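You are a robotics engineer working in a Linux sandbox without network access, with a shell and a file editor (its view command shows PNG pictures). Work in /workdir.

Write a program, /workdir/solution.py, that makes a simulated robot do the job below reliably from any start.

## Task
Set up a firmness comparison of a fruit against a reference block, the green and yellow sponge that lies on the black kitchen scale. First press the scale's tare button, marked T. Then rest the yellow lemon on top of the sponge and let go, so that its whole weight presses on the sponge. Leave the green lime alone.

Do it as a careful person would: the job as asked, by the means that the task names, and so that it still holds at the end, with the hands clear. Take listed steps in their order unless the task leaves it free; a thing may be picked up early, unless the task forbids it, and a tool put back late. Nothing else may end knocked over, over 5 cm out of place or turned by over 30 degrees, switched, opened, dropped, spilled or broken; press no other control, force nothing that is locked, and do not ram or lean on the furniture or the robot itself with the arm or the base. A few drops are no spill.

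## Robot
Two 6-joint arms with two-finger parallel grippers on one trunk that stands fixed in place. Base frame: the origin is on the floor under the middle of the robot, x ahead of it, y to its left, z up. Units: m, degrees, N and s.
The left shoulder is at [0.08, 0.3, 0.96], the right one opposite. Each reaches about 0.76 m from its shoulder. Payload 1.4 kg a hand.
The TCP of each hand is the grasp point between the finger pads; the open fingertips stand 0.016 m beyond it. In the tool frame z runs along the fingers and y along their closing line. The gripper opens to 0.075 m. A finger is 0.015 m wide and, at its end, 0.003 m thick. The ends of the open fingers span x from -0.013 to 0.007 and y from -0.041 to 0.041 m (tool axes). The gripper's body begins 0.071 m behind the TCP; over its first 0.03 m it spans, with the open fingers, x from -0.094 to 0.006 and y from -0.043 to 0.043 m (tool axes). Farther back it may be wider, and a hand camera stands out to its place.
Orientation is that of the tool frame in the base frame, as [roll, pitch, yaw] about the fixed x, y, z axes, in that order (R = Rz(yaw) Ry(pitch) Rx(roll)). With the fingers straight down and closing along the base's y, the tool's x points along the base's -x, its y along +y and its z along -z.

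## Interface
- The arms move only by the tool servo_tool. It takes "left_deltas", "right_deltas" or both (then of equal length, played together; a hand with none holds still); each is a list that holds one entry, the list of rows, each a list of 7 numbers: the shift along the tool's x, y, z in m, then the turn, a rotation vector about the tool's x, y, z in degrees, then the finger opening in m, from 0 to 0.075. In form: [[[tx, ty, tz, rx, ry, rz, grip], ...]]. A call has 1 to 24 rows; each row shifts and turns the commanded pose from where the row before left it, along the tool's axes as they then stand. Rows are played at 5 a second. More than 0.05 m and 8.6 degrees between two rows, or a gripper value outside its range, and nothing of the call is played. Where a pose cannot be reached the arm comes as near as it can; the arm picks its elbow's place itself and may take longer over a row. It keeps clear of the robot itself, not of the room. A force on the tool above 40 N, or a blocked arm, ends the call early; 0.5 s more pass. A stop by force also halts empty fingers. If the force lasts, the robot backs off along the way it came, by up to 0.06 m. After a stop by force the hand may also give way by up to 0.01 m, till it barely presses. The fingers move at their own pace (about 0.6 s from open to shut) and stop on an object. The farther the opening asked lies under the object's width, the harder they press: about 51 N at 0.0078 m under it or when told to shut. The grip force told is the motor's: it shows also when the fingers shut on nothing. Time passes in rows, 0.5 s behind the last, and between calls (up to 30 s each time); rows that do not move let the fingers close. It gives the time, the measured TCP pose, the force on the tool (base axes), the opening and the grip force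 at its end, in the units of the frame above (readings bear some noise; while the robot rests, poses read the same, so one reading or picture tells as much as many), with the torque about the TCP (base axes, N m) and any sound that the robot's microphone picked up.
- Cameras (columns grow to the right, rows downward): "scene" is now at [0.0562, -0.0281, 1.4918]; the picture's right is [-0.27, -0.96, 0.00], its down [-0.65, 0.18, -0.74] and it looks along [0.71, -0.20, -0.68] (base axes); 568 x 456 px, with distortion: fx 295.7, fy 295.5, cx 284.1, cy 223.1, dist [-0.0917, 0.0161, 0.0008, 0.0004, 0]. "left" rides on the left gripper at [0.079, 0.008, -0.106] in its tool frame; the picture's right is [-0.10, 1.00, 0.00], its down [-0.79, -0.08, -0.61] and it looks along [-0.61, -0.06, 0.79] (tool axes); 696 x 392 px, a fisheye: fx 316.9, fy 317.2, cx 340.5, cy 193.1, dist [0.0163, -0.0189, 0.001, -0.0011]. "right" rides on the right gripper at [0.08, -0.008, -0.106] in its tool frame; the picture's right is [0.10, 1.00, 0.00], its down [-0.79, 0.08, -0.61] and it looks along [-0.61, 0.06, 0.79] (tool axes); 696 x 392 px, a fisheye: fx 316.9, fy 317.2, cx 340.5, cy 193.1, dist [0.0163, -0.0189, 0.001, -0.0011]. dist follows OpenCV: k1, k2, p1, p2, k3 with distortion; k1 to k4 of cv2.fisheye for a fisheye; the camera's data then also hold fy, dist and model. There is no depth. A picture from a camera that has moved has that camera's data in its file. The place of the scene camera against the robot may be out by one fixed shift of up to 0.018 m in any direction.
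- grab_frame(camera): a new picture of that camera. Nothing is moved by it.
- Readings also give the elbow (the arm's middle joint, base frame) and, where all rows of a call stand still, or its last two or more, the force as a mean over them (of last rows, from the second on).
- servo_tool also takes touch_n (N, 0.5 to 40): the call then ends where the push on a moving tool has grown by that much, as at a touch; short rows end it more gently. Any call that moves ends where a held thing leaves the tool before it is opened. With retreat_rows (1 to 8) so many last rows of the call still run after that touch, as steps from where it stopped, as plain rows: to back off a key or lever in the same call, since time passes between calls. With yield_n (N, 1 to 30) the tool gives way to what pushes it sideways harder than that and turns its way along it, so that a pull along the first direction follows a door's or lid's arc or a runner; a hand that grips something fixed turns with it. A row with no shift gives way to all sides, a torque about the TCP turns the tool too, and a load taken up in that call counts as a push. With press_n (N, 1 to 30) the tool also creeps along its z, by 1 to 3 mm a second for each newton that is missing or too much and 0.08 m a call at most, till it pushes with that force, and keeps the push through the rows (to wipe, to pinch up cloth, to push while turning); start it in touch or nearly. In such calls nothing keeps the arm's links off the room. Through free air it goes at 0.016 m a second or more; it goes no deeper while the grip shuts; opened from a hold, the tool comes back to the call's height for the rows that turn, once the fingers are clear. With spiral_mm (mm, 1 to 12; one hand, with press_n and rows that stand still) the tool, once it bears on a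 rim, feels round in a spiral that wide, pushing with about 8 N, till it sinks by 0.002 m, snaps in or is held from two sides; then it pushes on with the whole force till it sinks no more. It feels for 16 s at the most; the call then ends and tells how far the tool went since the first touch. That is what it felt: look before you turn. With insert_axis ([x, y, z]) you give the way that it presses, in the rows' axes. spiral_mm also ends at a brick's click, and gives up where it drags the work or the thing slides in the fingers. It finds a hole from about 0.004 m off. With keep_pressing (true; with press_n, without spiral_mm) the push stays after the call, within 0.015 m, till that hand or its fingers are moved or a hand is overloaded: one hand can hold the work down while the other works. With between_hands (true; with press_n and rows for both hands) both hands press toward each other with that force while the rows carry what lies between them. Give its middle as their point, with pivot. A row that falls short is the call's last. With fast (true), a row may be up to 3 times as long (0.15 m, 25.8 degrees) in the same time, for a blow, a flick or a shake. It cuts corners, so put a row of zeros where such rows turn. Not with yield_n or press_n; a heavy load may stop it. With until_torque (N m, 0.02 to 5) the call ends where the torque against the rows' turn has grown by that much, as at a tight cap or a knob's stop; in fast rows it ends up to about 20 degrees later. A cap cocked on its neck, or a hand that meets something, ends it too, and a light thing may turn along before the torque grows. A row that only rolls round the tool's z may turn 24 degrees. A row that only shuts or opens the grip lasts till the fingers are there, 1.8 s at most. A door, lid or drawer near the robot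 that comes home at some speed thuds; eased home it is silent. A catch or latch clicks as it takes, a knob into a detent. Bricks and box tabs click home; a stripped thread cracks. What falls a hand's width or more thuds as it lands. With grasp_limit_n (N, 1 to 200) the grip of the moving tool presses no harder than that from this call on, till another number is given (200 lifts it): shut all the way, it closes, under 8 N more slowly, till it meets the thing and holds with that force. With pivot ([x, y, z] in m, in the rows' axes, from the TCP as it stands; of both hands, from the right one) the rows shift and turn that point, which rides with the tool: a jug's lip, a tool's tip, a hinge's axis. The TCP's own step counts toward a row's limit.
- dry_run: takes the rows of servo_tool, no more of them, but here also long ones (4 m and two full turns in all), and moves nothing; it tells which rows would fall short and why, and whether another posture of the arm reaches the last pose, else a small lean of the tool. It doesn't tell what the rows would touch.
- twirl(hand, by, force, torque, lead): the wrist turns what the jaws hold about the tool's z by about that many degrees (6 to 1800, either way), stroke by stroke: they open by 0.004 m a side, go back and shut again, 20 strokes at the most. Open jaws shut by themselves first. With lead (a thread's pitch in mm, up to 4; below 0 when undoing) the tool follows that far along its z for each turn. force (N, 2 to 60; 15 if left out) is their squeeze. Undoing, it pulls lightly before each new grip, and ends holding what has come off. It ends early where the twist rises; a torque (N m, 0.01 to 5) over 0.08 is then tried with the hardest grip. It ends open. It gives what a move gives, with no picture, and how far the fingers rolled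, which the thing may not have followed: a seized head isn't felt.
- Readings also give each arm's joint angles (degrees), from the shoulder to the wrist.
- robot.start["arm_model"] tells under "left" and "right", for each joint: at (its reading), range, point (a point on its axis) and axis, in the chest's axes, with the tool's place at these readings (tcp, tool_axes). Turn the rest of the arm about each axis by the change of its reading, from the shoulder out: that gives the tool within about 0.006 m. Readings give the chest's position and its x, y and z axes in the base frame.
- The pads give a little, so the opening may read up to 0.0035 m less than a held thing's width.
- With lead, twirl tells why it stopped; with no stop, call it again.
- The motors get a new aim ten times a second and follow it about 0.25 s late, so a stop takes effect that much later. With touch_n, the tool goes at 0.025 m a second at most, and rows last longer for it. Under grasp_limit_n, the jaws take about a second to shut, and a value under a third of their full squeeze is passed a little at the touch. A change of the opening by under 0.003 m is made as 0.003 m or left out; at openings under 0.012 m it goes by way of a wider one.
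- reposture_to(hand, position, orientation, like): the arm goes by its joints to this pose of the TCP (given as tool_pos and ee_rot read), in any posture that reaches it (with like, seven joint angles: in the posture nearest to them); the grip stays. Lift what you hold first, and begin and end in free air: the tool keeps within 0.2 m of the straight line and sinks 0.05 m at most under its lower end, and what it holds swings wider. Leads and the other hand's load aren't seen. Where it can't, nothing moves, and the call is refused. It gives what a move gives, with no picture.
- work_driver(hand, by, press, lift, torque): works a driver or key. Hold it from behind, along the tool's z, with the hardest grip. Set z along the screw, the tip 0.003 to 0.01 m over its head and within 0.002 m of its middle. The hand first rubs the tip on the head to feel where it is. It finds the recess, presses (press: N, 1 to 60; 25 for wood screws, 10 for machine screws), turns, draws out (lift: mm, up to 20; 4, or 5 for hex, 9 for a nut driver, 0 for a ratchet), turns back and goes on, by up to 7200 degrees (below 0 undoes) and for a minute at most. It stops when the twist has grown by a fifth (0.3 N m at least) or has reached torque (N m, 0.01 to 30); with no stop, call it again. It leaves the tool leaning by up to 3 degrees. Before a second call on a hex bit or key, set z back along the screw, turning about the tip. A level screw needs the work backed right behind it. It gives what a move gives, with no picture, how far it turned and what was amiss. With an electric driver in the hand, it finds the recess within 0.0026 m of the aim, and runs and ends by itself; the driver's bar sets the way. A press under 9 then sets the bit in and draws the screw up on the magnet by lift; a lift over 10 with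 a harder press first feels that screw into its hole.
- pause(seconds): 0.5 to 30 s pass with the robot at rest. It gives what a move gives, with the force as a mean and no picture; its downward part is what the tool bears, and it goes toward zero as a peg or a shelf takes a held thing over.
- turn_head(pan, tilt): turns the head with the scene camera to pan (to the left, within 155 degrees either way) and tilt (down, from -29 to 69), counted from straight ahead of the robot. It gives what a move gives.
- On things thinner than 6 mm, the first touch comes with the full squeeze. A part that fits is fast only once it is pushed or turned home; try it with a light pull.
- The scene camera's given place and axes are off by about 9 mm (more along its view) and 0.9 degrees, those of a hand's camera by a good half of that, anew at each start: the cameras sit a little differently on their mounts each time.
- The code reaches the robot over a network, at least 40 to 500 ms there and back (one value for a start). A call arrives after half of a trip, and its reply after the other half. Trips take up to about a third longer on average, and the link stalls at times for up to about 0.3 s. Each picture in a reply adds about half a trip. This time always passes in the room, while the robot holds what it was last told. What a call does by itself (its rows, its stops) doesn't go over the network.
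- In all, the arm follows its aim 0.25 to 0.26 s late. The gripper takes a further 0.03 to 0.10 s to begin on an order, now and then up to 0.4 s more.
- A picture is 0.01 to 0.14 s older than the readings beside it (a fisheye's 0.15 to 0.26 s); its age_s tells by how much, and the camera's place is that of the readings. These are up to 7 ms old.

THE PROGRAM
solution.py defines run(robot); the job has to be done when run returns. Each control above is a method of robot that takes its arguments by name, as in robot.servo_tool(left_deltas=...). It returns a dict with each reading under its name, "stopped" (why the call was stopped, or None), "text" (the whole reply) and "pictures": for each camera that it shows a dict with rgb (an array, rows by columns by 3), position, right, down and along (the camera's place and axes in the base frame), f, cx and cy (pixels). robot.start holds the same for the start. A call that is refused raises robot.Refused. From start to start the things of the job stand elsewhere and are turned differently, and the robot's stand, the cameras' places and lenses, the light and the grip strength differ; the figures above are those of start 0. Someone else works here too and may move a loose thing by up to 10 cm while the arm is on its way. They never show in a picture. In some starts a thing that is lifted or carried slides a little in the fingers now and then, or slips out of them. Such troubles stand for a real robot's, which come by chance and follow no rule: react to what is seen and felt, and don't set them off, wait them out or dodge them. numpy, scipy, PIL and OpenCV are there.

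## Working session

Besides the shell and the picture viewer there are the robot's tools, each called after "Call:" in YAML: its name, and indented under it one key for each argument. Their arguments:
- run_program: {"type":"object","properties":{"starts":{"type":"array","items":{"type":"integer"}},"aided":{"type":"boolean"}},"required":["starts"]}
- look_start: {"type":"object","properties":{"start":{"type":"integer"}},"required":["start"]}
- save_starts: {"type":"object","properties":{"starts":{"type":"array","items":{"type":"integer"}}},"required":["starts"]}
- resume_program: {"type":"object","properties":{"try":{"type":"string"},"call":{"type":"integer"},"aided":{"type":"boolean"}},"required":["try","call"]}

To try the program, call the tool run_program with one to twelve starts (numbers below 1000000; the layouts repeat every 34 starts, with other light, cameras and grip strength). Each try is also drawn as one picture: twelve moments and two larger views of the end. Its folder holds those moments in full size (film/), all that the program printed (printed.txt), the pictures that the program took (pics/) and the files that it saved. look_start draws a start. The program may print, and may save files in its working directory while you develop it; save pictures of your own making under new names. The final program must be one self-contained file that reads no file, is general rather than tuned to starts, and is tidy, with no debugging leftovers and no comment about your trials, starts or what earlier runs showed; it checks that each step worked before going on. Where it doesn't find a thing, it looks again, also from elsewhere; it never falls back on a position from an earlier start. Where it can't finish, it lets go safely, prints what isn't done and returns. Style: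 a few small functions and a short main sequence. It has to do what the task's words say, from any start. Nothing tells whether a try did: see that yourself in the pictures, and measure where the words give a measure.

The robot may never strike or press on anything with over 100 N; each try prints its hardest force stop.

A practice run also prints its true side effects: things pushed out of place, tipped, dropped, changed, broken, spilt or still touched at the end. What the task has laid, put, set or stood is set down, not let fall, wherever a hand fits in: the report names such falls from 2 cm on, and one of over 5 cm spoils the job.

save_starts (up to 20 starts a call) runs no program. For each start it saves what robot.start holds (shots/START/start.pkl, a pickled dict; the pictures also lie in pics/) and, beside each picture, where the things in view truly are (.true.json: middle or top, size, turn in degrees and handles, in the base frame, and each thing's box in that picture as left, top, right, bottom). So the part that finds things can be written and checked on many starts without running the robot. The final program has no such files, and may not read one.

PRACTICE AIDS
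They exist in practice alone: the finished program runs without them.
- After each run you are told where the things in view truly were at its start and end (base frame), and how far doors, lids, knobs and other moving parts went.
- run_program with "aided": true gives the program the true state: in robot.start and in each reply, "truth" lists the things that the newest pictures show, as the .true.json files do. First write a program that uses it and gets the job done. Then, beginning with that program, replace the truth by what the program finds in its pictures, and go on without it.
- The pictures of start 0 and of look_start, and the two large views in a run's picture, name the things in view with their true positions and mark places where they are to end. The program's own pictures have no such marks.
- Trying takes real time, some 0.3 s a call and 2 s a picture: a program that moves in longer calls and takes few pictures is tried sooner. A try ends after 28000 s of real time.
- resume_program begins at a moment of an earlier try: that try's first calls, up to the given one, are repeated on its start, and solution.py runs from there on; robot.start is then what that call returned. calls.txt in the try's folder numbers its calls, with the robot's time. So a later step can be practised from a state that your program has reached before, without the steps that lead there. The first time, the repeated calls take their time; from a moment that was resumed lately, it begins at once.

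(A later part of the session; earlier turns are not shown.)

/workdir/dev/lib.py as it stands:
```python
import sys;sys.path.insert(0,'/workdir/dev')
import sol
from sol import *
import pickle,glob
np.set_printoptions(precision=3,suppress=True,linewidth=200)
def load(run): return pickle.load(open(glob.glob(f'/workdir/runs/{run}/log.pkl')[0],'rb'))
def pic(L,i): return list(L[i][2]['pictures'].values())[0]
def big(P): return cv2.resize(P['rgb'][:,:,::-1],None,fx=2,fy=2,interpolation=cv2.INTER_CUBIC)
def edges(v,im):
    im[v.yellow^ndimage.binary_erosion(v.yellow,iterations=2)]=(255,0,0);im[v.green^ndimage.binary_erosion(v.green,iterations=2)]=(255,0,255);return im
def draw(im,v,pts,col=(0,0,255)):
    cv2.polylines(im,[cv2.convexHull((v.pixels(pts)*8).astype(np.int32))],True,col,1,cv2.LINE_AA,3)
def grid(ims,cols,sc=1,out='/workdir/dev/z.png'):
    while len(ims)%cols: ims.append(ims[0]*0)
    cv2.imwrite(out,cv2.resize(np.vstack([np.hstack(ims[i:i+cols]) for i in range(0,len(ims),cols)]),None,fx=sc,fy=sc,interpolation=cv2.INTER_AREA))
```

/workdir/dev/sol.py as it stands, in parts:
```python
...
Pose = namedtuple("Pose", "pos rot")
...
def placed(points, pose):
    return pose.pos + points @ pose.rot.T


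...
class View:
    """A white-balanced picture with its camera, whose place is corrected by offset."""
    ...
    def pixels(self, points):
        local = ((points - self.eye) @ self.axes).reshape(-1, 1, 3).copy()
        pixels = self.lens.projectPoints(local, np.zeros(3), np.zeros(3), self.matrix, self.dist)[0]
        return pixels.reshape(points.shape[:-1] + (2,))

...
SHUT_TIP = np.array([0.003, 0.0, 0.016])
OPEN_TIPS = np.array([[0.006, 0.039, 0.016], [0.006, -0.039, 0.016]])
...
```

Call:
run_program:
  starts: [55,67,43,39,41,37,56,60,66,48,47,34]
  aided: false

```text
start 55: the program ran to its end; ended at 387 s after 225 calls; force stops 0; side effects: none; picture: runs/023_start55/film.png
truly, at the start (base frame, m): kitchen scale tare button middle [0.444, 0.06, 0.929], slid to -0.0 (shut 0.0, open 0.002); lemon middle [0.508, -0.141, 0.938]; sponge middle [0.548, 0.115, 0.944]; lime middle [0.426, 0.275, 0.933]; measuring jug middle [0.51, -0.365, 0.982], turned -90.0 degrees; kitchen scale middle [0.53, 0.115, 0.919], turned -90.0 degrees; top sink run drawer middle [0.624, 0.055, 0.787], slid to 0.0 (shut 0.0, open 0.475); kettle switch middle [0.649, -0.553, 0.948], turned to 0.0 degrees (shut 0.0, open 14.0); right sink run cupboard door middle [0.426, -0.495, 0.515], turned to 0.0 degrees (shut 0.0, open 94.0)
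truly, at the end (base frame, m): kitchen scale tare button middle [0.443, 0.061, 0.929], slid to -0.0 (shut 0.0, open 0.002); lemon middle [0.547, 0.113, 0.987]; sponge middle [0.548, 0.112, 0.944]; lime middle [0.426, 0.275, 0.933]; measuring jug middle [0.515, -0.37, 0.982], turned -93.0 degrees
truly, parts that move: kitchen scale tare button slides from 0 (shut) to 2 (open) mm: -0 at the start, -0 to 0.3 on the way, -0 at the end; top sink run drawer slides from 0 (shut) to 475 (open) mm: 0 at the start, 0 to 0 on the way, 0 at the end; kettle switch turns from 0 (shut) to 14 (open) degrees: 0 at the start, 0 to 0 on the way, 0 at the end; right sink run cupboard door turns from 0 (shut) to 94 (open) degrees: 0 at the start, 0 to 0 on the way, 0 at the end; second sink run drawer slides from 0 (shut) to 475 (open) mm: 0 at the start, 0 to 0 on the way, 0 at the end; kettle lid turns from 0 (shut) to 82 (open) degrees: -0 at the start, -0 to -0 on the way, -0 at the end
Looking afresh: the display does not read 0.
Done: the scale is tared, the lemon rests on the sponge and the display shows its weight.

start 67: the program ran to its end; ended at 139 s after 68 calls; force stops 0; side effects: none; picture: runs/023_start67/film.png
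truly, at the start (base frame, m): kitchen scale tare button middle [0.441, 0.11, 0.929], slid to -0.0 (shut 0.0, open 0.002); lemon middle [0.443, -0.062, 0.938]; sponge middle [0.545, 0.165, 0.944]; lime middle [0.417, 0.325, 0.933]; measuring jug middle [0.46, -0.315, 0.982], turned -90.0 degrees; kitchen scale middle [0.527, 0.165, 0.919], turned -90.0 degrees; kettle switch middle [0.599, -0.503, 0.948], turned to 0.0 degrees (shut 0.0, open 14.0); top sink run drawer middle [0.574, 0.105, 0.787], slid to 0.0 (shut 0.0, open 0.475); kettle middle [0.682, -0.448, 1.024], turned -70.0 degrees; kettle lid middle [0.673, -0.421, 1.125], turned to -0.0 degrees (shut 0.0, open 82.0)
truly, at the end (base frame, m): kitchen scale tare button middle [0.441, 0.11, 0.929], slid to -0.0 (shut 0.0, open 0.002); lemon middle [0.541, 0.17, 0.986]; sponge middle [0.545, 0.165, 0.944]; lime middle [0.417, 0.325, 0.933]; measuring jug middle [0.46, -0.315, 0.982], turned -90.0 degrees; kettle switch middle [0.599, -0.503, 0.948], turned to 0.0 degrees (shut 0.0, open 14.0); kettle lid middle [0.673, -0.421, 1.125], turned to -0.0 degrees (shut 0.0, open 82.0)
truly, parts that move: kitchen scale tare button slides from 0 (shut) to 2 (open) mm: -0 at the start, -0 to 2 on the way, -0 at the end; kettle switch turns from 0 (shut) to 14 (open) degrees: 0 at the start, 0 to 0 on the way, 0 at the end; top sink run drawer slides from 0 (shut) to 475 (open) mm: 0 at the start, 0 to 0 on the way, 0 at the end; kettle lid turns from 0 (shut) to 82 (open) degrees: -0 at the start, -0 to -0 on the way, -0 at the end; second sink run drawer slides from 0 (shut) to 475 (open) mm: 0 at the start, 0 to 0 on the way, 0 at the end
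Done: the scale is tared, the lemon rests on the sponge and the display shows its weight.

start 43: the program ran to its end; ended at 224 s after 126 calls; force stops 0; side effects: none; picture: runs/023_start43/film.png
truly, at the start (base frame, m): kitchen scale tare button middle [0.481, 0.141, 0.929], slid to -0.0 (shut 0.0, open 0.002); lemon middle [0.554, -0.025, 0.938]; sponge middle [0.585, 0.196, 0.944]; lime middle [0.457, 0.356, 0.933]; measuring jug middle [0.46, -0.365, 0.982], turned -90.0 degrees; kitchen scale middle [0.567, 0.196, 0.919], turned -90.0 degrees; kettle switch middle [0.599, -0.553, 0.948], turned to 0.0 degrees (shut 0.0, open 14.0); top sink run drawer middle [0.574, 0.055, 0.787], slid to 0.0 (shut 0.0, open 0.475); kettle lid middle [0.673, -0.471, 1.125], turned to -0.0 degrees (shut 0.0, open 82.0); kettle middle [0.682, -0.498, 1.024], turned -70.0 degrees
truly, at the end (base frame, m): kitchen scale tare button middle [0.481, 0.141, 0.929], slid to -0.0 (shut 0.0, open 0.002); lemon middle [0.584, 0.196, 0.987]; sponge middle [0.586, 0.196, 0.944]; measuring jug middle [0.46, -0.365, 0.982], turned -90.0 degrees; lime middle [0.457, 0.356, 0.933]; kettle switch middle [0.599, -0.553, 0.948], turned to 0.0 degrees (shut 0.0, open 14.0); kettle lid middle [0.673, -0.471, 1.125], turned to -0.0 degrees (shut 0.0, open 82.0)
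truly, parts that move: kitchen scale tare button slides from 0 (shut) to 2 (open) mm: -0 at the start, -0 to 2 on the way, -0 at the end; kettle switch turns from 0 (shut) to 14 (open) degrees: 0 at the start, 0 to 0 on the way, 0 at the end; top sink run drawer slides from 0 (shut) to 475 (open) mm: 0 at the start, 0 to 0 on the way, 0 at the end; kettle lid turns from 0 (shut) to 82 (open) degrees: -0 at the start, -0 to -0 on the way, -0 at the end; second sink run drawer slides from 0 (shut) to 475 (open) mm: 0 at the start, 0 to 0 on the way, 0 at the end; third sink run drawer slides from 0 (shut) to 475 (open) mm: 0 at the start, 0 to 0 on the way, 0 at the end
Done: the scale is tared, the lemon rests on the sponge and the display shows its weight.

start 39: the program ran to its end; ended at 165 s after 98 calls; force stops 0; side effects: none; picture: runs/023_start39/film.png
truly, at the start (base frame, m): kitchen scale tare button middle [0.531, 0.058, 0.929], slid to -0.0 (shut 0.0, open 0.002); lemon middle [0.607, -0.04, 0.938]; sponge middle [0.635, 0.113, 0.944]; lime middle [0.507, 0.273, 0.933]; measuring jug middle [0.51, -0.265, 0.982], turned -90.0 degrees; top sink run drawer middle [0.624, 0.155, 0.787], slid to 0.0 (shut 0.0, open 0.475); kitchen scale middle [0.617, 0.113, 0.919], turned -90.0 degrees; kettle switch middle [0.649, -0.453, 0.948], turned to 0.0 degrees (shut 0.0, open 14.0); right sink run cupboard door middle [0.426, -0.395, 0.515], turned to 0.0 degrees (shut 0.0, open 94.0); kettle base middle [0.721, -0.368, 0.921], turned -70.0 degrees; second sink run drawer middle [0.624, 0.155, 0.641], slid to 0.0 (shut 0.0, open 0.475); kettle middle [0.732, -0.398, 1.024], turned -70.0 degrees
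truly, at the end (base frame, m): kitchen scale tare button middle [0.531, 0.058, 0.929], slid to -0.0 (shut 0.0, open 0.002); lemon middle [0.637, 0.113, 0.987]; sponge middle [0.636, 0.112, 0.944]; measuring jug middle [0.51, -0.265, 0.982], turned -90.0 degrees; lime middle [0.507, 0.273, 0.933]; kettle switch middle [0.649, -0.453, 0.948], turned to 0.0 degrees (shut 0.0, open 14.0)
truly, parts that move: kitchen scale tare button slides from 0 (shut) to 2 (open) mm: -0 at the start, -0 to 2 on the way, -0 at the end; top sink run drawer slides from 0 (shut) to 475 (open) mm: 0 at the start, 0 to 0 on the way, 0 at the end; kettle switch turns from 0 (shut) to 14 (open) degrees: 0 at the start, 0 to 0 on the way, 0 at the end; right sink run cupboard door turns from 0 (shut) to 94 (open) degrees: 0 at the start, 0 to 0 on the way, 0 at the end; second sink run drawer slides from 0 (shut) to 475 (open) mm: 0 at the start, 0 to 0 on the way, 0 at the end; kettle lid turns from 0 (shut) to 82 (open) degrees: -0 at the start, -0 to -0 on the way, -0 at the end
Done: the scale is tared, the lemon rests on the sponge and the display shows its weight.

start 41: the program ran to its end; ended at 207 s after 101 calls; force stops 0; side effects: none; picture: runs/023_start41/film.png
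truly, at the start (base frame, m): kitchen scale tare button middle [0.481, -0.007, 0.929], slid to -0.0 (shut 0.0, open 0.002); lemon middle [0.59, -0.136, 0.938]; sponge middle [0.585, 0.048, 0.944]; lime middle [0.457, 0.208, 0.933]; measuring jug middle [0.46, -0.365, 0.982], turned -90.0 degrees; kettle switch middle [0.599, -0.553, 0.948], turned to 0.0 degrees (shut 0.0, open 14.0); kitchen scale middle [0.567, 0.048, 0.919], turned -90.0 degrees; kettle lid middle [0.673, -0.471, 1.125], turned to -0.0 degrees (shut 0.0, open 82.0); kettle middle [0.682, -0.498, 1.024], turned -70.0 degrees; top sink run drawer middle [0.574, 0.055, 0.787], slid to 0.0 (shut 0.0, open 0.475); kettle base middle [0.671, -0.468, 0.921], turned -70.0 degrees
truly, at the end (base frame, m): kitchen scale tare button middle [0.481, -0.007, 0.929], slid to -0.0 (shut 0.0, open 0.002); lemon middle [0.587, 0.05, 0.987]; sponge middle [0.585, 0.048, 0.944]; measuring jug middle [0.46, -0.365, 0.982], turned -90.0 degrees; kettle switch middle [0.599, -0.553, 0.948], turned to 0.0 degrees (shut 0.0, open 14.0); kettle lid middle [0.673, -0.471, 1.125], turned to -0.0 degrees (shut 0.0, open 82.0); lime middle [0.457, 0.208, 0.933]
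truly, parts that move: kitchen scale tare button slides from 0 (shut) to 2 (open) mm: -0 at the start, -0 to 2 on the way, -0 at the end; kettle switch turns from 0 (shut) to 14 (open) degrees: 0 at the start, 0 to 0 on the way, 0 at the end; kettle lid turns from 0 (shut) to 82 (open) degrees: -0 at the start, -0 to -0 on the way, -0 at the end; top sink run drawer slides from 0 (shut) to 475 (open) mm: 0 at the start, 0 to 0 on the way, 0 at the end; second sink run drawer slides from 0 (shut) to 475 (open) mm: 0 at the start, 0 to 0 on the way, 0 at the end
Done: the scale is tared, the lemon rests on the sponge and the display shows its weight.

start 37: the program ran to its end; ended at 173 s after 98 calls; force stops 0; side effects: none; picture: runs/023_start37/film.png
truly, at the start (base frame, m): kitchen scale tare button middle [0.531, 0.054, 0.929], slid to -0.0 (shut 0.0, open 0.002); lemon middle [0.564, -0.088, 0.938]; sponge middle [0.635, 0.109, 0.944]; lime middle [0.507, 0.269, 0.933]; measuring jug middle [0.51, -0.265, 0.982], turned -90.0 degrees; top sink run drawer middle [0.624, 0.155, 0.787], slid to 0.0 (shut 0.0, open 0.475); kitchen scale middle [0.617, 0.109, 0.919], turned -90.0 degrees; kettle switch middle [0.649, -0.453, 0.948], turned to 0.0 degrees (shut 0.0, open 14.0); right sink run cupboard door middle [0.426, -0.395, 0.515], turned to 0.0 degrees (shut 0.0, open 94.0); kettle base middle [0.721, -0.368, 0.921], turned -70.0 degrees; second sink run drawer middle [0.624, 0.155, 0.641], slid to 0.0 (shut 0.0, open 0.475); kettle middle [0.732, -0.398, 1.024], turned -70.0 degrees
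truly, at the end (base frame, m): kitchen scale tare button middle [0.531, 0.054, 0.929], slid to -0.0 (shut 0.0, open 0.002); lemon middle [0.635, 0.107, 0.987]; sponge middle [0.635, 0.111, 0.944]; measuring jug middle [0.51, -0.265, 0.982], turned -90.0 degrees; lime middle [0.507, 0.269, 0.933]
truly, parts that move: kitchen scale tare button slides from 0 (shut) to 2 (open) mm: -0 at the start, -0 to 1.8 on the way, -0 at the end; top sink run drawer slides from 0 (shut) to 475 (open) mm: 0 at the start, 0 to 0 on the way, 0 at the end; kettle switch turns from 0 (shut) to 14 (open) degrees: 0 at the start, 0 to 0 on the way, 0 at the end; right sink run cupboard door turns from 0 (shut) to 94 (open) degrees: 0 at the start, 0 to 0 on the way, 0 at the end; second sink run drawer slides from 0 (shut) to 475 (open) mm: 0 at the start, 0 to 0 on the way, 0 at the end; kettle lid turns from 0 (shut) to 82 (open) degrees: -0 at the start, -0 to -0 on the way, -0 at the end
Done: the scale is tared, the lemon rests on the sponge and the display shows its weight.

start 56: the program ran to its end; ended at 230 s after 133 calls; force stops 0; side effects: none; picture: runs/023_start56/film.png
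truly, at the start (base frame, m): kitchen scale tare button middle [0.443, 0.01, 0.929], slid to -0.0 (shut 0.0, open 0.002); lemon middle [0.466, -0.226, 0.938]; sponge middle [0.547, 0.065, 0.944]; lime middle [0.419, 0.225, 0.933]; measuring jug middle [0.51, -0.415, 0.982], turned -90.0 degrees; kitchen scale middle [0.529, 0.065, 0.919], turned -90.0 degrees; top sink run drawer middle [0.624, 0.005, 0.787], slid to 0.0 (shut 0.0, open 0.475); orange middle [0.723, -0.147, 0.953]
truly, at the end (base frame, m): kitchen scale tare button middle [0.443, 0.01, 0.929], slid to -0.0 (shut 0.0, open 0.002); lemon middle [0.544, 0.067, 0.987]; sponge middle [0.547, 0.065, 0.944]; measuring jug middle [0.51, -0.415, 0.982], turned -90.0 degrees; lime middle [0.419, 0.225, 0.933]
truly, parts that move: kitchen scale tare button slides from 0 (shut) to 2 (open) mm: -0 at the start, -0 to 2 on the way, -0 at the end; top sink run drawer slides from 0 (shut) to 475 (open) mm: 0 at the start, 0 to 0 on the way, 0 at the end; second sink run drawer slides from 0 (shut) to 475 (open) mm: 0 at the start, 0 to 0 on the way, 0 at the end; kettle lid turns from 0 (shut) to 82 (open) degrees: -0 at the start, -0 to -0 on the way, -0 at the end; kettle switch turns from 0 (shut) to 14 (open) degrees: 0 at the start, 0 to 0 on the way, 0 at the end
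Done: the scale is tared, the lemon rests on the sponge and the display shows its weight.

start 60: the program ran to its end; ended at 117 s after 61 calls; force stops 0; side effects: none; picture: runs/023_start60/film.png
truly, at the start (base frame, m): kitchen scale tare button middle [0.531, -0.071, 0.929], slid to -0.0 (shut 0.0, open 0.002); lemon middle [0.426, -0.206, 0.938]; sponge middle [0.635, -0.016, 0.944]; measuring jug middle [0.51, -0.415, 0.982], turned -90.0 degrees; lime middle [0.507, 0.144, 0.933]; kitchen scale middle [0.617, -0.016, 0.919], turned -90.0 degrees; top sink run drawer middle [0.624, 0.005, 0.787], slid to 0.0 (shut 0.0, open 0.475)
truly, at the end (base frame, m): kitchen scale tare button middle [0.531, -0.071, 0.929], slid to -0.0 (shut 0.0, open 0.002); lemon middle [0.634, -0.018, 0.986]; sponge middle [0.635, -0.016, 0.944]; measuring jug middle [0.51, -0.415, 0.982], turned -90.0 degrees
truly, parts that move: kitchen scale tare button slides from 0 (shut) to 2 (open) mm: -0 at the start, -0 to 2 on the way, -0 at the end; top sink run drawer slides from 0 (shut) to 475 (open) mm: 0 at the start, 0 to 0 on the way, 0 at the end; second sink run drawer slides from 0 (shut) to 475 (open) mm: 0 at the start, 0 to 0 on the way, 0 at the end; kettle lid turns from 0 (shut) to 82 (open) degrees: -0 at the start, -0 to -0 on the way, -0 at the end; kettle switch turns from 0 (shut) to 14 (open) degrees: 0 at the start, 0 to 0 on the way, 0 at the end
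Done: the scale is tared, the lemon rests on the sponge and the display shows its weight.

start 66: the program ran to its end; ended at 135 s after 66 calls; force stops 0; side effects: none; picture: runs/023_start66/film.png
truly, at the start (base frame, m): kitchen scale tare button middle [0.531, -0.04, 0.929], slid to -0.0 (shut 0.0, open 0.002); lemon middle [0.588, -0.207, 0.938]; sponge middle [0.635, 0.015, 0.944]; measuring jug middle [0.51, -0.365, 0.982], turned -90.0 degrees; lime middle [0.507, 0.175, 0.933]; top sink run drawer middle [0.624, 0.055, 0.787], slid to 0.0 (shut 0.0, open 0.475); kitchen scale middle [0.617, 0.015, 0.919], turned -90.0 degrees; kettle switch middle [0.649, -0.553, 0.948], turned to 0.0 degrees (shut 0.0, open 14.0); right sink run cupboard door middle [0.426, -0.495, 0.515], turned to 0.0 degrees (shut 0.0, open 94.0)
truly, at the end (base frame, m): kitchen scale tare button middle [0.531, -0.04, 0.929], slid to -0.0 (shut 0.0, open 0.002); lemon middle [0.643, 0.017, 0.986]; sponge middle [0.636, 0.015, 0.944]; measuring jug middle [0.51, -0.365, 0.982], turned -90.0 degrees
truly, parts that move: kitchen scale tare button slides from 0 (shut) to 2 (open) mm: -0 at the start, -0 to 2 on the way, -0 at the end; top sink run drawer slides from 0 (shut) to 475 (open) mm: 0 at the start, 0 to 0 on the way, 0 at the end; kettle switch turns from 0 (shut) to 14 (open) degrees: 0 at the start, 0 to 0 on the way, 0 at the end; right sink run cupboard door turns from 0 (shut) to 94 (open) degrees: 0 at the start, 0 to 0 on the way, 0 at the end; second sink run drawer slides from 0 (shut) to 475 (open) mm: 0 at the start, 0 to 0 on the way, 0 at the end; kettle lid turns from 0 (shut) to 82 (open) degrees: -0 at the start, -0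 to -0 on the way, -0 at the end
Done: the scale is tared, the lemon rests on the sponge and the display shows its weight.

start 48: the program ran to its end; ended at 243 s after 122 calls; force stops 0; side effects: none; picture: runs/023_start48/film.png
truly, at the start (base frame, m): kitchen scale tare button middle [0.481, 0.067, 0.929], slid to -0.0 (shut 0.0, open 0.002); lemon middle [0.543, -0.16, 0.938]; sponge middle [0.585, 0.122, 0.944]; lime middle [0.457, 0.282, 0.933]; measuring jug middle [0.46, -0.415, 0.982], turned -90.0 degrees; kitchen scale middle [0.567, 0.122, 0.919], turned -90.0 degrees; kettle switch middle [0.599, -0.603, 0.948], turned to 0.0 degrees (shut 0.0, open 14.0); kettle lid middle [0.673, -0.521, 1.125], turned to -0.0 degrees (shut 0.0, open 82.0); kettle middle [0.682, -0.548, 1.024], turned -70.0 degrees
truly, at the end (base frame, m): kitchen scale tare button middle [0.481, 0.067, 0.929], slid to -0.0 (shut 0.0, open 0.002); lemon middle [0.584, 0.124, 0.987]; sponge middle [0.585, 0.122, 0.944]; measuring jug middle [0.46, -0.415, 0.982], turned -90.0 degrees; lime middle [0.457, 0.282, 0.933]; kettle switch middle [0.599, -0.603, 0.948], turned to 0.0 degrees (shut 0.0, open 14.0); kettle lid middle [0.673, -0.521, 1.125], turned to -0.0 degrees (shut 0.0, open 82.0)
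truly, parts that move: kitchen scale tare button slides from 0 (shut) to 2 (open) mm: -0 at the start, -0 to 2 on the way, -0 at the end; kettle switch turns from 0 (shut) to 14 (open) degrees: 0 at the start, 0 to 0 on the way, 0 at the end; kettle lid turns from 0 (shut) to 82 (open) degrees: -0 at the start, -0 to -0 on the way, -0 at the end; top sink run drawer slides from 0 (shut) to 475 (open) mm: 0 at the start, 0 to 0 on the way, 0 at the end; second sink run drawer slides from 0 (shut) to 475 (open) mm: 0 at the start, 0 to 0 on the way, 0 at the end
Done: the scale is tared, the lemon rests on the sponge and the display shows its weight.

start 47: the program ran to its end; ended at 180 s after 105 calls; force stops 0; side effects: none; picture: runs/023_start47/film.png
truly, at the start (base frame, m): kitchen scale tare button middle [0.481, -0.048, 0.929], slid to -0.0 (shut 0.0, open 0.002); lemon middle [0.551, -0.213, 0.938]; sponge middle [0.585, 0.007, 0.944]; lime middle [0.457, 0.167, 0.933]; measuring jug middle [0.46, -0.515, 0.982], turned -90.0 degrees; kitchen scale middle [0.567, 0.007, 0.919], turned -90.0 degrees; kettle switch middle [0.599, -0.703, 0.948], turned to 0.0 degrees (shut 0.0, open 14.0)
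truly, at the end (base frame, m): kitchen scale tare button middle [0.481, -0.048, 0.929], slid to -0.0 (shut 0.0, open 0.002); lemon middle [0.583, 0.005, 0.986]; sponge middle [0.585, 0.007, 0.944]; measuring jug middle [0.46, -0.515, 0.982], turned -90.0 degrees; lime middle [0.457, 0.167, 0.933]
truly, parts that move: kitchen scale tare button slides from 0 (shut) to 2 (open) mm: -0 at the start, -0 to 2 on the way, -0 at the end; kettle switch turns from 0 (shut) to 14 (open) degrees: 0 at the start, 0 to 0 on the way, 0 at the end; top sink run drawer slides from 0 (shut) to 475 (open) mm: 0 at the start, 0 to 0 on the way, 0 at the end; second sink run drawer slides from 0 (shut) to 475 (open) mm: 0 at the start, 0 to 0 on the way, 0 at the end
Done: the scale is tared, the lemon rests on the sponge and the display shows its weight.

start 34: the program ran to its end; ended at 362 s after 224 calls; force stops 0; side effects: none; picture: runs/023_start34/film.png
truly, at the start (base frame, m): kitchen scale tare button middle [0.531, 0.019, 0.929], slid to -0.0 (shut 0.0, open 0.002); lemon middle [0.546, -0.067, 0.938]; sponge middle [0.635, 0.074, 0.944]; lime middle [0.507, 0.234, 0.933]; measuring jug middle [0.51, -0.315, 0.982], turned -90.0 degrees; kitchen scale middle [0.617, 0.074, 0.919], turned -90.0 degrees; top sink run drawer middle [0.624, 0.105, 0.787], slid to 0.0 (shut 0.0, open 0.475); kettle switch middle [0.649, -0.503, 0.948], turned to 0.0 degrees (shut 0.0, open 14.0); right sink run cupboard door middle [0.426, -0.445, 0.515], turned to 0.0 degrees (shut 0.0, open 94.0); second sink run drawer middle [0.624, 0.105, 0.641], slid to 0.0 (shut 0.0, open 0.475)
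truly, at the end (base frame, m): kitchen scale tare button middle [0.531, 0.019, 0.929], slid to -0.0 (shut 0.0, open 0.002); lemon middle [0.636, 0.073, 0.987]; sponge middle [0.636, 0.073, 0.944]; measuring jug middle [0.51, -0.315, 0.982], turned -90.0 degrees; lime middle [0.507, 0.234, 0.933]
truly, parts that move: kitchen scale tare button slides from 0 (shut) to 2 (open) mm: -0 at the start, -0 to 1.4 on the way, -0 at the end; top sink run drawer slides from 0 (shut) to 475 (open) mm: 0 at the start, 0 to 0 on the way, 0 at the end; kettle switch turns from 0 (shut) to 14 (open) degrees: 0 at the start, 0 to 0 on the way, 0 at the end; right sink run cupboard door turns from 0 (shut) to 94 (open) degrees: 0 at the start, 0 to 0 on the way, 0 at the end; second sink run drawer slides from 0 (shut) to 475 (open) mm: 0 at the start, 0 to 0 on the way, 0 at the end; kettle lid turns from 0 (shut) to 82 (open) degrees: -0 at the start, -0 to -0 on the way, -0 at the end
Done: the scale is tared, the lemon rests on the sponge and the display shows its weight.
```

```bash
cd /workdir/dev && cut -c1-150 ../runs/023_start55/trace.txt | head -120
```

```text
1    left t 1.8 pos [ 278.3  244.4 1035.3] lag [-1.2  0.6 -4.7] F [-0.1, 2.1, -2.8] w 0.0749 0.0
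2    left t 5.6 pos [ 244.7  481.7 1154.1] lag [ 2.2 -0.8 -6.1] F [1.0, -1.4, -2.2] w 0.0749 0.0
3    reposture 6.4 [ 1.4 -0.4 -4.3]
4    right t 8.3 pos [ 284.3 -297.9 1038.2] lag [-1.9  0.4 -1.8] F [-1.3, 0.7, -3.2] w 0.0749 0.0
5    right t 11.4 pos [ 241.9 -482.6 1154.9] lag [-0.6 -0.1 -5.3] F [0.3, 1.3, -2.5] w 0.0749 0.1
6    reposture 12.2 [-0.3 -0.3 -5. ]
8 find_scale [443.3 126.9 927.6] [-0.  0.  1.] 0.97
8 shows_weight False 
8 find_sponge [547.1 127.7 959.8] [ 0. -1. -0.] 0.81
8 find_lemon [ 470.1 -124.7  988.2] [  -0.    0. -101.] 0.75
8 find_lemon [ 496.9 -128.9  956. ] [  -0.   -0. -125.] 0.98
8 find_lemon [ 511.1 -133.1  939.1] [  -0.    0. -124.] 0.93
8 plan_press left (0, 26) 
11    left t 24.1 pos [ 339.1  101.7 1138.7] lag [-1.4  3.  -2.5] F [-3.0, 2.3, -4.5] w 0.0749 0.1
12 lens_shift [0. 0. 0.] 
13    left t 26.2 pos [ 373.5   73.1 1019.7] lag [0.2 1.2 0.5] F [-1.7, 1.6, -1.1] w 0.0749 0.1
14    left t 31.6 pos [ 373.3   72.7 1019.9] lag [-0.   0.8  0.7] F [-1.2, 2.0, -0.7] w 0.0 0.1
15 find_scale [453.4  84.3 945. ] [-1. -5.  3.] 0.95
16    left t 35.2 pos [453.1  32.4 991.2] lag [0.8 3.5 1.7] F [-5.7, 5.6, -3.5] w 0.0 0.1
17    left t 36.1 pos [452.2  30.1 990.1] lag [0.9 4.1 1.7] F [-0.9, 0.9, -0.6] w 0.0 0.0
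18 find_scale [463.4  90.9 933.1] [-4. -7.  0.] 0.98
19    left t 38.2 pos [458.9  32.9 962.1] lag [0.3 0.7 0.5] F [-2.5, 0.6, -0.1] w 0.0 0.1
20    left t 39.0 pos [459.4  35.  960.4] lag [ 0.1 -0.4 -2.3] F [-2.7, 1.1, -0.9] w 0.0 0.1
21    left t 39.9 pos [459.6  35.4 960.7] lag [ 0.1 -1.2 -4.9] F [-1.4, 0.7, -2.8] w 0.0 0.1
22 find_scale [459.   94.8 933.1] [-3. -7.  0.] 0.99
23    left t 42.0 pos [457.8  35.9 961.5] lag [ 2.7 -5.4  1.5] F [4.7, -4.8, 3.2] w 0.0 0.6
24    left t 43.3 pos [457.6  35.8 961.2] lag [ 2.5 -5.5  5.2] F [4.1, -5.9, 4.7] w 0.0 0.3
25    left t 44.5 pos [456.7  35.9 961. ] lag [ 1.6 -5.4  9. ] F [3.6, -5.0, 4.5] w 0.0 0.5
26    left t 45.8 pos [456.3  35.7 960.9] lag [ 1.2 -5.6 12.9] F [2.3, -4.1, 5.7] w 0.0 0.1
27    left t 47.0 pos [456.1  35.8 960.5] lag [ 1.  -5.5 16.5] F [2.1, -3.8, 7.3] w 0.0 0.1
28    left t 48.3 pos [455.7  35.7 960.3] lag [ 0.6 -5.6 20.3] F [2.9, -5.0, 9.8] w 0.0 0.0
29    left t 49.5 pos [455.3  35.6 960.1] lag [ 0.2 -5.7 24.1] F [1.6, -5.0, 10.6] w 0.0 0.1
30    left t 50.8 pos [454.6  35.6 960. ] lag [-0.5 -5.7 28. ] F [-0.5, -3.1, 10.0] w 0.0 0.0
31    left t 52.1 pos [454.5  35.6 959.7] lag [-0.6 -5.7 31.7] F [-1.3, -2.0, 11.1] w 0.0 0.0
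32    left t 54.7 pos [ 432.3   44.  1023.7] lag [-1.5  2.7  1. ] F [-5.4, 5.4, -3.7] w 0.0 0.1
33 find_scale [464.3  88.1 936.7] [-4. -8. -0.] 0.99
33 shows_zero False 
35    left t 63.9 pos [ 246.2  484.7 1159.9] lag [ 3.7  2.2 -0.3] F [2.2, 1.2, 2.9] w 0.0 0.0
36    reposture 64.8 [ 2.6  1.4 -1.1]
37    left t 66.0 pos [ 245.   483.8 1159. ] lag [ 2.5  1.3 -1.2] F [1.5, 0.1, 0.3] w 0.0749 0.1
39 find_scale [443.2 127.2 927.7] [0. 0. 1.] 0.98
39 shows_weight False 
39 find_sponge [547.1 127.8 959.9] [ 0. -1. -0.] 0.81
39 find_lemon [ 470.1 -124.6  988.2] [  -0.    0. -101.] 0.75
39 find_lemon [ 496.9 -128.9  956.1] [  -0.   -0. -125.] 0.98
39 find_lemon [ 511.2 -133.1  939.1] [  -0.    0. -123.] 0.93
39 plan_press left (0, 26) 
41    left t 78.2 pos [ 338.2  101.8 1138.6] lag [-2.1  2.8 -2.5] F [-1.9, 2.1, -1.7] w 0.0749 0.0
42    left t 79.8 pos [ 372.1   72.2 1019.4] lag [-1.  -0.   0.2] F [-3.7, 4.9, -3.3] w 0.0749 0.0
43    left t 85.1 pos [ 372.1   72.  1019.7] lag [-1.  -0.2  0.5] F [-1.3, 2.0, -2.1] w 0.0008 0.1
44 find_scale [453.6  84.3 945. ] [-1. -5.  2.] 0.96
45    left t 88.7 pos [454.   32.8 990.6] lag [0.8 3.  0.9] F [-9.0, 7.8, -5.1] w 0.0008 0.0
46    left t 89.5 pos [452.4  29.9 990.6] lag [1.2 3.4 1.3] F [-8.2, 8.1, -3.7] w 0.0008 0.1
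47 find_scale [462.5  90.  933.3] [-4. -7.  0.] 0.98
48    left t 91.8 pos [457.1  31.4 962.1] lag [ 0.  -0.6 -0. ] F [2.6, -3.5, 2.5] w 0.0008 0.3
49    [text] 92.6 ['heard: click']
49    left t 92.6 pos [457.7  32.4 961.8] lag [-0.7 -3.5 -1.7] F [4.3, -4.0, 2.7] w 0.0008 0.1
50    left t 93.5 pos [460.5  36.8 962.1] lag [ 1.5 -2.1 -3. ] F [2.7, -4.0, 0.9] w 0.0008 0.2
51 find_scale [458.5  94.9 933.2] [-3. -7.  0.] 0.99
52    left t 95.8 pos [456.8  37.1 961.5] lag [ 3.7 -5.2  3.3] F [4.1, -4.6, 2.8] w 0.0008 0.6
53    left t 97.1 pos [456.3  37.1 961.2] lag [ 3.2 -5.2  7. ] F [2.6, -4.1, 5.0] w 0.0008 0.0
54    left t 98.4 pos [456.1  37.1 961.1] lag [ 3.  -5.2 10.9] F [1.7, -3.0, 5.0] w 0.0008 0.2
55    left t 99.6 pos [455.6  37.  961. ] lag [ 2.5 -5.3 14.8] F [3.3, -4.5, 8.3] w 0.0008 0.0
56    left t 100.9 pos [455.2  36.8 960.9] lag [ 2.1 -5.5 18.7] F [2.7, -4.1, 8.0] w 0.0008 0.0
57    left t 102.1 pos [454.7  36.8 960.8] lag [ 1.6 -5.5 22.6] F [0.9, -2.7, 9.6] w 0.0008 0.1
58    left t 103.4 pos [454.2  36.6 960.3] lag [ 1.1 -5.7 26.1] F [1.2, -2.9, 10.3] w 0.0008 0.0
59    left t 104.6 pos [454.1  36.7 960.1] lag [ 1.  -5.6 29.9] F [0.6, -3.3, 12.1] w 0.0008 0.1
60    left t 106.0 pos [453.7  36.7 959.8] lag [ 0.6 -5.6 33.6] F [-1.0, -1.8, 13.3] w 0.0008 0.0
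61    left t 108.7 pos [ 430.4   45.  1022.5] lag [-1.5  2.7 -0.3] F [-6.6, 7.3, -5.4] w 0.0008 0.0
62 find_scale [462.8  88.6 936.6] [-4. -8. -0.] 0.99
62 shows_zero True 
64    left t 117.9 pos [ 246.4  483.5 1159.3] lag [ 3.9  1.  -0.9] F [3.3, -0.1, 2.5] w 0.0008 0.1
65    reposture 118.8 [ 2.5  1.  -0.5]
66    left t 120.0 pos [ 244.9  483.1 1159.5] lag [ 2.4  0.6 -0.7] F [0.1, 0.5, -1.2] w 0.0749 0.1
68 find_scale [443.2 127.7 927.6] [0. 0. 0.] 0.98
68 shows_weight False 
68 find_sponge [547.  128.8 959.9] [ 0. -1.  0.] 0.80
68 find_lemon [ 470.1 -124.5  988.2] [  -0.    0. -102.] 0.75
68 find_lemon [ 496.9 -128.9  956. ] [  -0.   -0. -125.] 0.98
68 find_lemon [ 511.2 -133.1  939.1] [   0.    0. -123.] 0.93
70 find_scale [462.8  89.  927.6] [0. 0. 0.] 0.98
70 shows_weight False 
70 find_sponge [566.6  89.2 959.9] [ 0. -1. -0.] 0.82
70 find_lemon [ 489.5 -163.1  988.3] [  -0.    0. -101.] 0.75
70 find_lemon [ 516.5 -167.5  956.1] [  -0.   -0. -125.] 0.98
70 find_lemon [ 530.7 -171.7  939.1] [  -0.    0. -123.] 0.93
70 plan_move right (45, 50) None (25, 58) 
72    right t 134.3 pos [ 445.1 -222.6 1137.5] lag [ 0.2 -1.2  4.6] F [1.5, -0.1, 1.8] w 0.0749 0.2
73 lens_shift [-0.5  3.1 -0.5] 
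74    right t 136.3 pos [ 483.  -219.7 1004.5] lag [1.1 0.7 7.5] F [-1.3, -0.1, 1.8] w 0.0749 0.1
75 find_lemon [ 512.9 -137.4  932.6] [   0.    1. -123.] 0.95
76    right t 138.8 pos [ 482.4 -168.3  967.3] lag [ 0.4 -0.3  6.8] F [0.8, -1.2, 1.9] w 0.0749 0.0
77 find_lemon [ 515.1 -135.7  934.8] [ 0.  2. 60.] 0.88
78    right t 140.7 pos [ 497.3 -149.1  944.3] lag [-3.9 -0.2  0.2] F [-2.2, -1.8, -1.2] w 0.0749 0.2
79    right t 141.5 pos [ 504.7 -148.4  953.8] lag [-0.8  0.6  3.1] F [-4.7, -1.5, -0.5] w 0.0749 0.1
80    right t 142.4 pos [ 503.6 -149.2  951.8] lag [1.2 0.7 4. ] F [2.3, 1.0, 2.4] w 0.0749 0.2
81 find_lemon [ 516.9 -135.7  934.8] [ 1.  3. 66.] 0.78
82    right t 144.1 pos [ 512.5 -137.4  931.1] lag [-3.2 -1.1  0.3] F [-4.5, -1.1, 0.1] w 0.0749 0.2
83    right t 145.0 pos [ 519.7 -135.4  937.6] lag [-0.5 -0.8  3. ] F [-5.7, -2.7, -0.5] w 0.0749 0.1
84    right t 145.8 pos [ 519.3 -134.5  937.7] lag [1.9 0.4 5.9] F [1.5, 0.7, 1.6] w 0.0749 0.0
85 find_lemon [ 518.  -137.4  935.5] [ 0.  4. 24.] 0.85
85 in_hand [ 3.5 -1.1 -0.9] [ 155.  -49. -146.] 
86    right t 148.7 pos [ 518.5 -135.2  935.7] lag [ 1.1 -0.3  3.9] F [-0.8, 0.1, 0.9] w 0.0546 11.5
86 in_hand [ 1.3 -1.2 -1.3] [ 155.  -49. -146.] 
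88    right t 156.0 pos [ 497.3   55.7 1023.9] lag [-4.1 -3.1 -6.2] F [-6.2, -6.1, -4.8] w 0.0542 10.6
89 find_lemon [ 492.8   54.1 1023.5] [   2.   -2. -135.] 0.68
89 in_hand [ 3.   0.5 -3.7] [154.  54. -34.] 
89 find_sponge [552.8 117.2 958.9] [-2. -1.  1.] 0.91
90    right t 158.4 pos [ 521.9  103.  1014.7] lag [-2.5 -3.  -4.4] F [-4.9, -5.5, -2.7] w 0.0542 10.4
91    right t 159.2 pos [ 520.6  104.1 1014.9] lag [-2.2 -1.9 -2.5] F [2.3, 1.1, 0.6] w 0.0542 10.7
92    right t 160.1 pos [ 520.3  102.9 1009.5] lag [-2.1 -2.  -5.9] F [2.6, 2.3, 1.8] w 0.0542 10.2
93 find_lemon [ 516.5   98.2 1007.8] [   3.   -3. -171.] 0.61
93 in_hand [ 4.5 -2.6 -3.6] [-153.   55.   30.] 
93 find_sponge [552.9 115.4 961. ] [-2. -1.  1.] 0.89
94    right t 162.3 pos [ 554.7  123.3 1005.7] lag [-3.6  0.2 -3.4] F [3.6, 3.2, -0.2] w 0.0542 10.5
95    right t 163.1 pos [556.3 120.9 998.5] lag [-3.5  0.1 -8.3] F [3.3, 4.0, 1.0] w 0.0542 10.4
96    right t 164.2 pos [ 555.5  120.5 1000.7] lag [ -4.1  -0.4 -10.8] F [-10.3, -9.8, -5.6] w 0.0542 11.2
98    right t 169.7 pos [557.6 122.6 988.2] lag [-0.6  0.4 -0.1] F [-0.9, 0.3, -0.1] w 0.0745 0.1
99    right t 172.5 pos [ 493.2   91.5 1033.1] lag [ 4.2  1.6 -2.9] F [5.9, 6.5, 1.8] w 0.0745 0.0
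101    right t 182.0 pos [ 244.8 -482.1 1162. ] lag [2.3 0.4 1.8] F [1.9, 0.1, 4.7] w 0.0745 0.1
```

View /workdir/runs/023_start55/film.png

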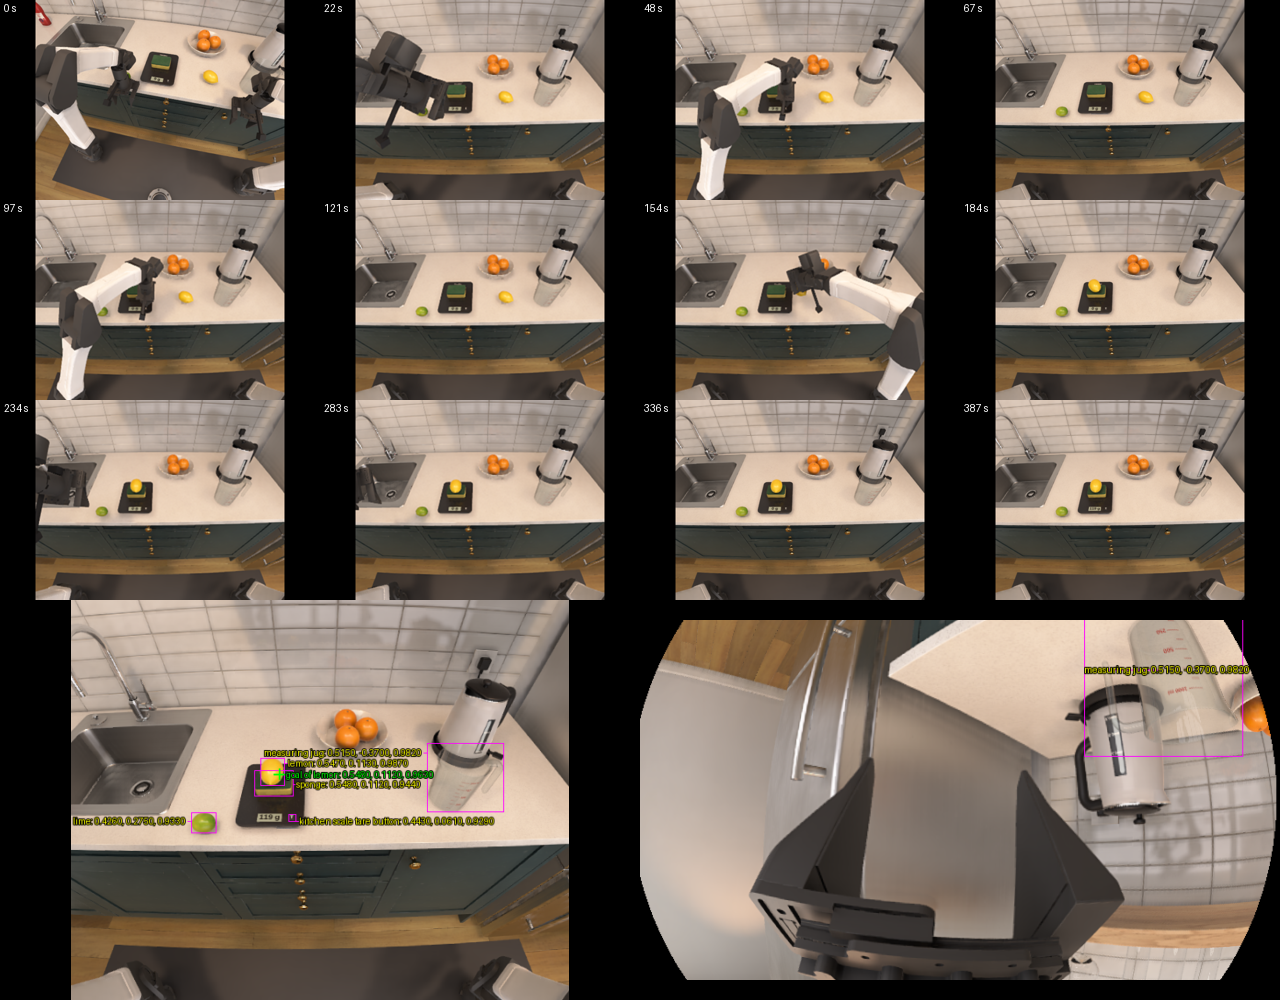

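```bash
cd /workdir/dev && grep -H lens_shift ../runs/02[23]*/trace.txt ../runs/01[23]*/trace.txt | sed 's/.*runs.//; s/.trace.txt:[0-9]* lens_shift//' | tr -s ' ' | paste - - - ; cat > t43.py <<'EOF'
from lib import *
L=load('023_start55')
ims=[]
def pose(i,h):
    r=L[i][2];return Pose(np.array(r[h+'_tool_pos']),Rotation.from_euler('xyz',r[h+'_ee_rot'],degrees=True).as_matrix())
print([(i,L[i][0],L[i][1].get('camera')) for i in range(8,16)])
for i,j in (9,6),(12,11),(22,21),(51,50):
    v=View(pic(L,i),np.zeros(3));im=big(pic(L,i))
    for p in v.pixels(placed(np.vstack([OPEN_TIPS,SHUT_TIP]),pose(j,'left'))).astype(int): cv2.drawMarker(im,tuple(p.tolist()),(0,0,255),0,20,2)
    ims.append(im)
grid(ims,2,.68)
EOF
python t43.py
```

```text
022_start17 [ 1.5 -0.2 -4.7] 	022_start19 [ 4.7 2.2 -3.8] 	022_start2 [-6.5 2.3 12.2] 
022_start20 [ 2.6 -3.9 -1. ] 	022_start20 [ 2.1 -5.4 0.8] 	022_start23 [-0.5 -4.2 5.2] 
022_start23 [-1.8 -1.8 8.9] 	022_start24 [1.8 1.5 0.7] 	022_start25 [0.5 3.9 4.8] 
022_start27 [4.8 0.7 5.1] 	022_start27 [-0.1 -1.8 5.3] 	022_start28 [ 0. -2. -2.2] 
022_start28 [2.3 0.6 5.1] 	022_start29 [-6.9 -2.4 5.6] 	022_start29 [-1.1 -1.6 -3. ] 
022_start30 [-2.8 -0.7 7.4] 	022_start31 [3. 6.1 4.2] 	023_start34 [ 0.8 -10.2 -1.7] 
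023_start37 [-2. -7.5 4.3] 	023_start37 [ 4.9 -2.8 -2.1] 	023_start39 [-10.8 -7.4 11. ] 
023_start41 [ 6.4 2.3 -2.5] 	023_start41 [-6.9 -1.5 2.4] 	023_start43 [-7. 3.6 8.8] 
023_start47 [-4. 3.3 0.6] 	023_start48 [ 1.3 -2.8 4. ] 	023_start48 [-1. -0.2 6.9] 
023_start55 [0. 0. 0.] 	023_start55 [-0.5 3.1 -0.5] 	023_start56 [ 4.7 -1. -0.2] 
023_start56 [ 3.5 -3.8 -5. ] 	023_start60 [-6.4 -2.2 4.8] 	023_start66 [ 0. -1.1 1.2] 
023_start67 [-0.9 1.2 0.2] 	012_start0 [-4.1 -1.9 0.4] 	012_start22 [ 0.2 -2.7 -0.8] 
012_start26 [2.4 1.1 6.3] 	012_start3 [ 6.3 -1.1 0.1] 	012_start3 [ 4.6 0.6 -2.6] 
012_start32 [-5.4 -2.4 14.2] 	012_start5 [-4. -2.4 5.6] 	012_start7 [ 3.8 2.4 -0.4] 
012_start9 [ 4.2 -0.1 -1.8] 	013_start1 [-2.3 5.8 -4.1] 	013_start10 [-1.2 -1.3 -1. ] 
013_start11 [ 1.4 -1.8 -1.6] 	013_start12 [-4.4 3.7 8. ] 	013_start13 [ 1.9 -4.6 -1.7] 
013_start14 [-7.3 2.3 6. ] 	013_start14 [-6.6 0.4 -1.5] 	013_start15 [-9.8 4.1 10.3] 
013_start15 [-1.8 4.5 1.5] 	013_start16 [-7.3 -3.3 8.1] 	013_start16 [ 5.3 1.9 -11.2] 
013_start18 [-7.7 1.5 6.6] 	013_start4 [-4. 6. 0.4] 	013_start6 [ 5. -3.1 -7. ] 
013_start8 [-1.8 -5. 9.3] 		
[(8, 'grab_frame', 'scene'), (9, 'grab_frame', 'left'), (10, 'servo_tool', None), (11, 'servo_tool', None), (12, 'grab_frame', 'left'), (13, 'servo_tool', None), (14, 'servo_tool', None), (15, 'grab_frame', 'left')]
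```

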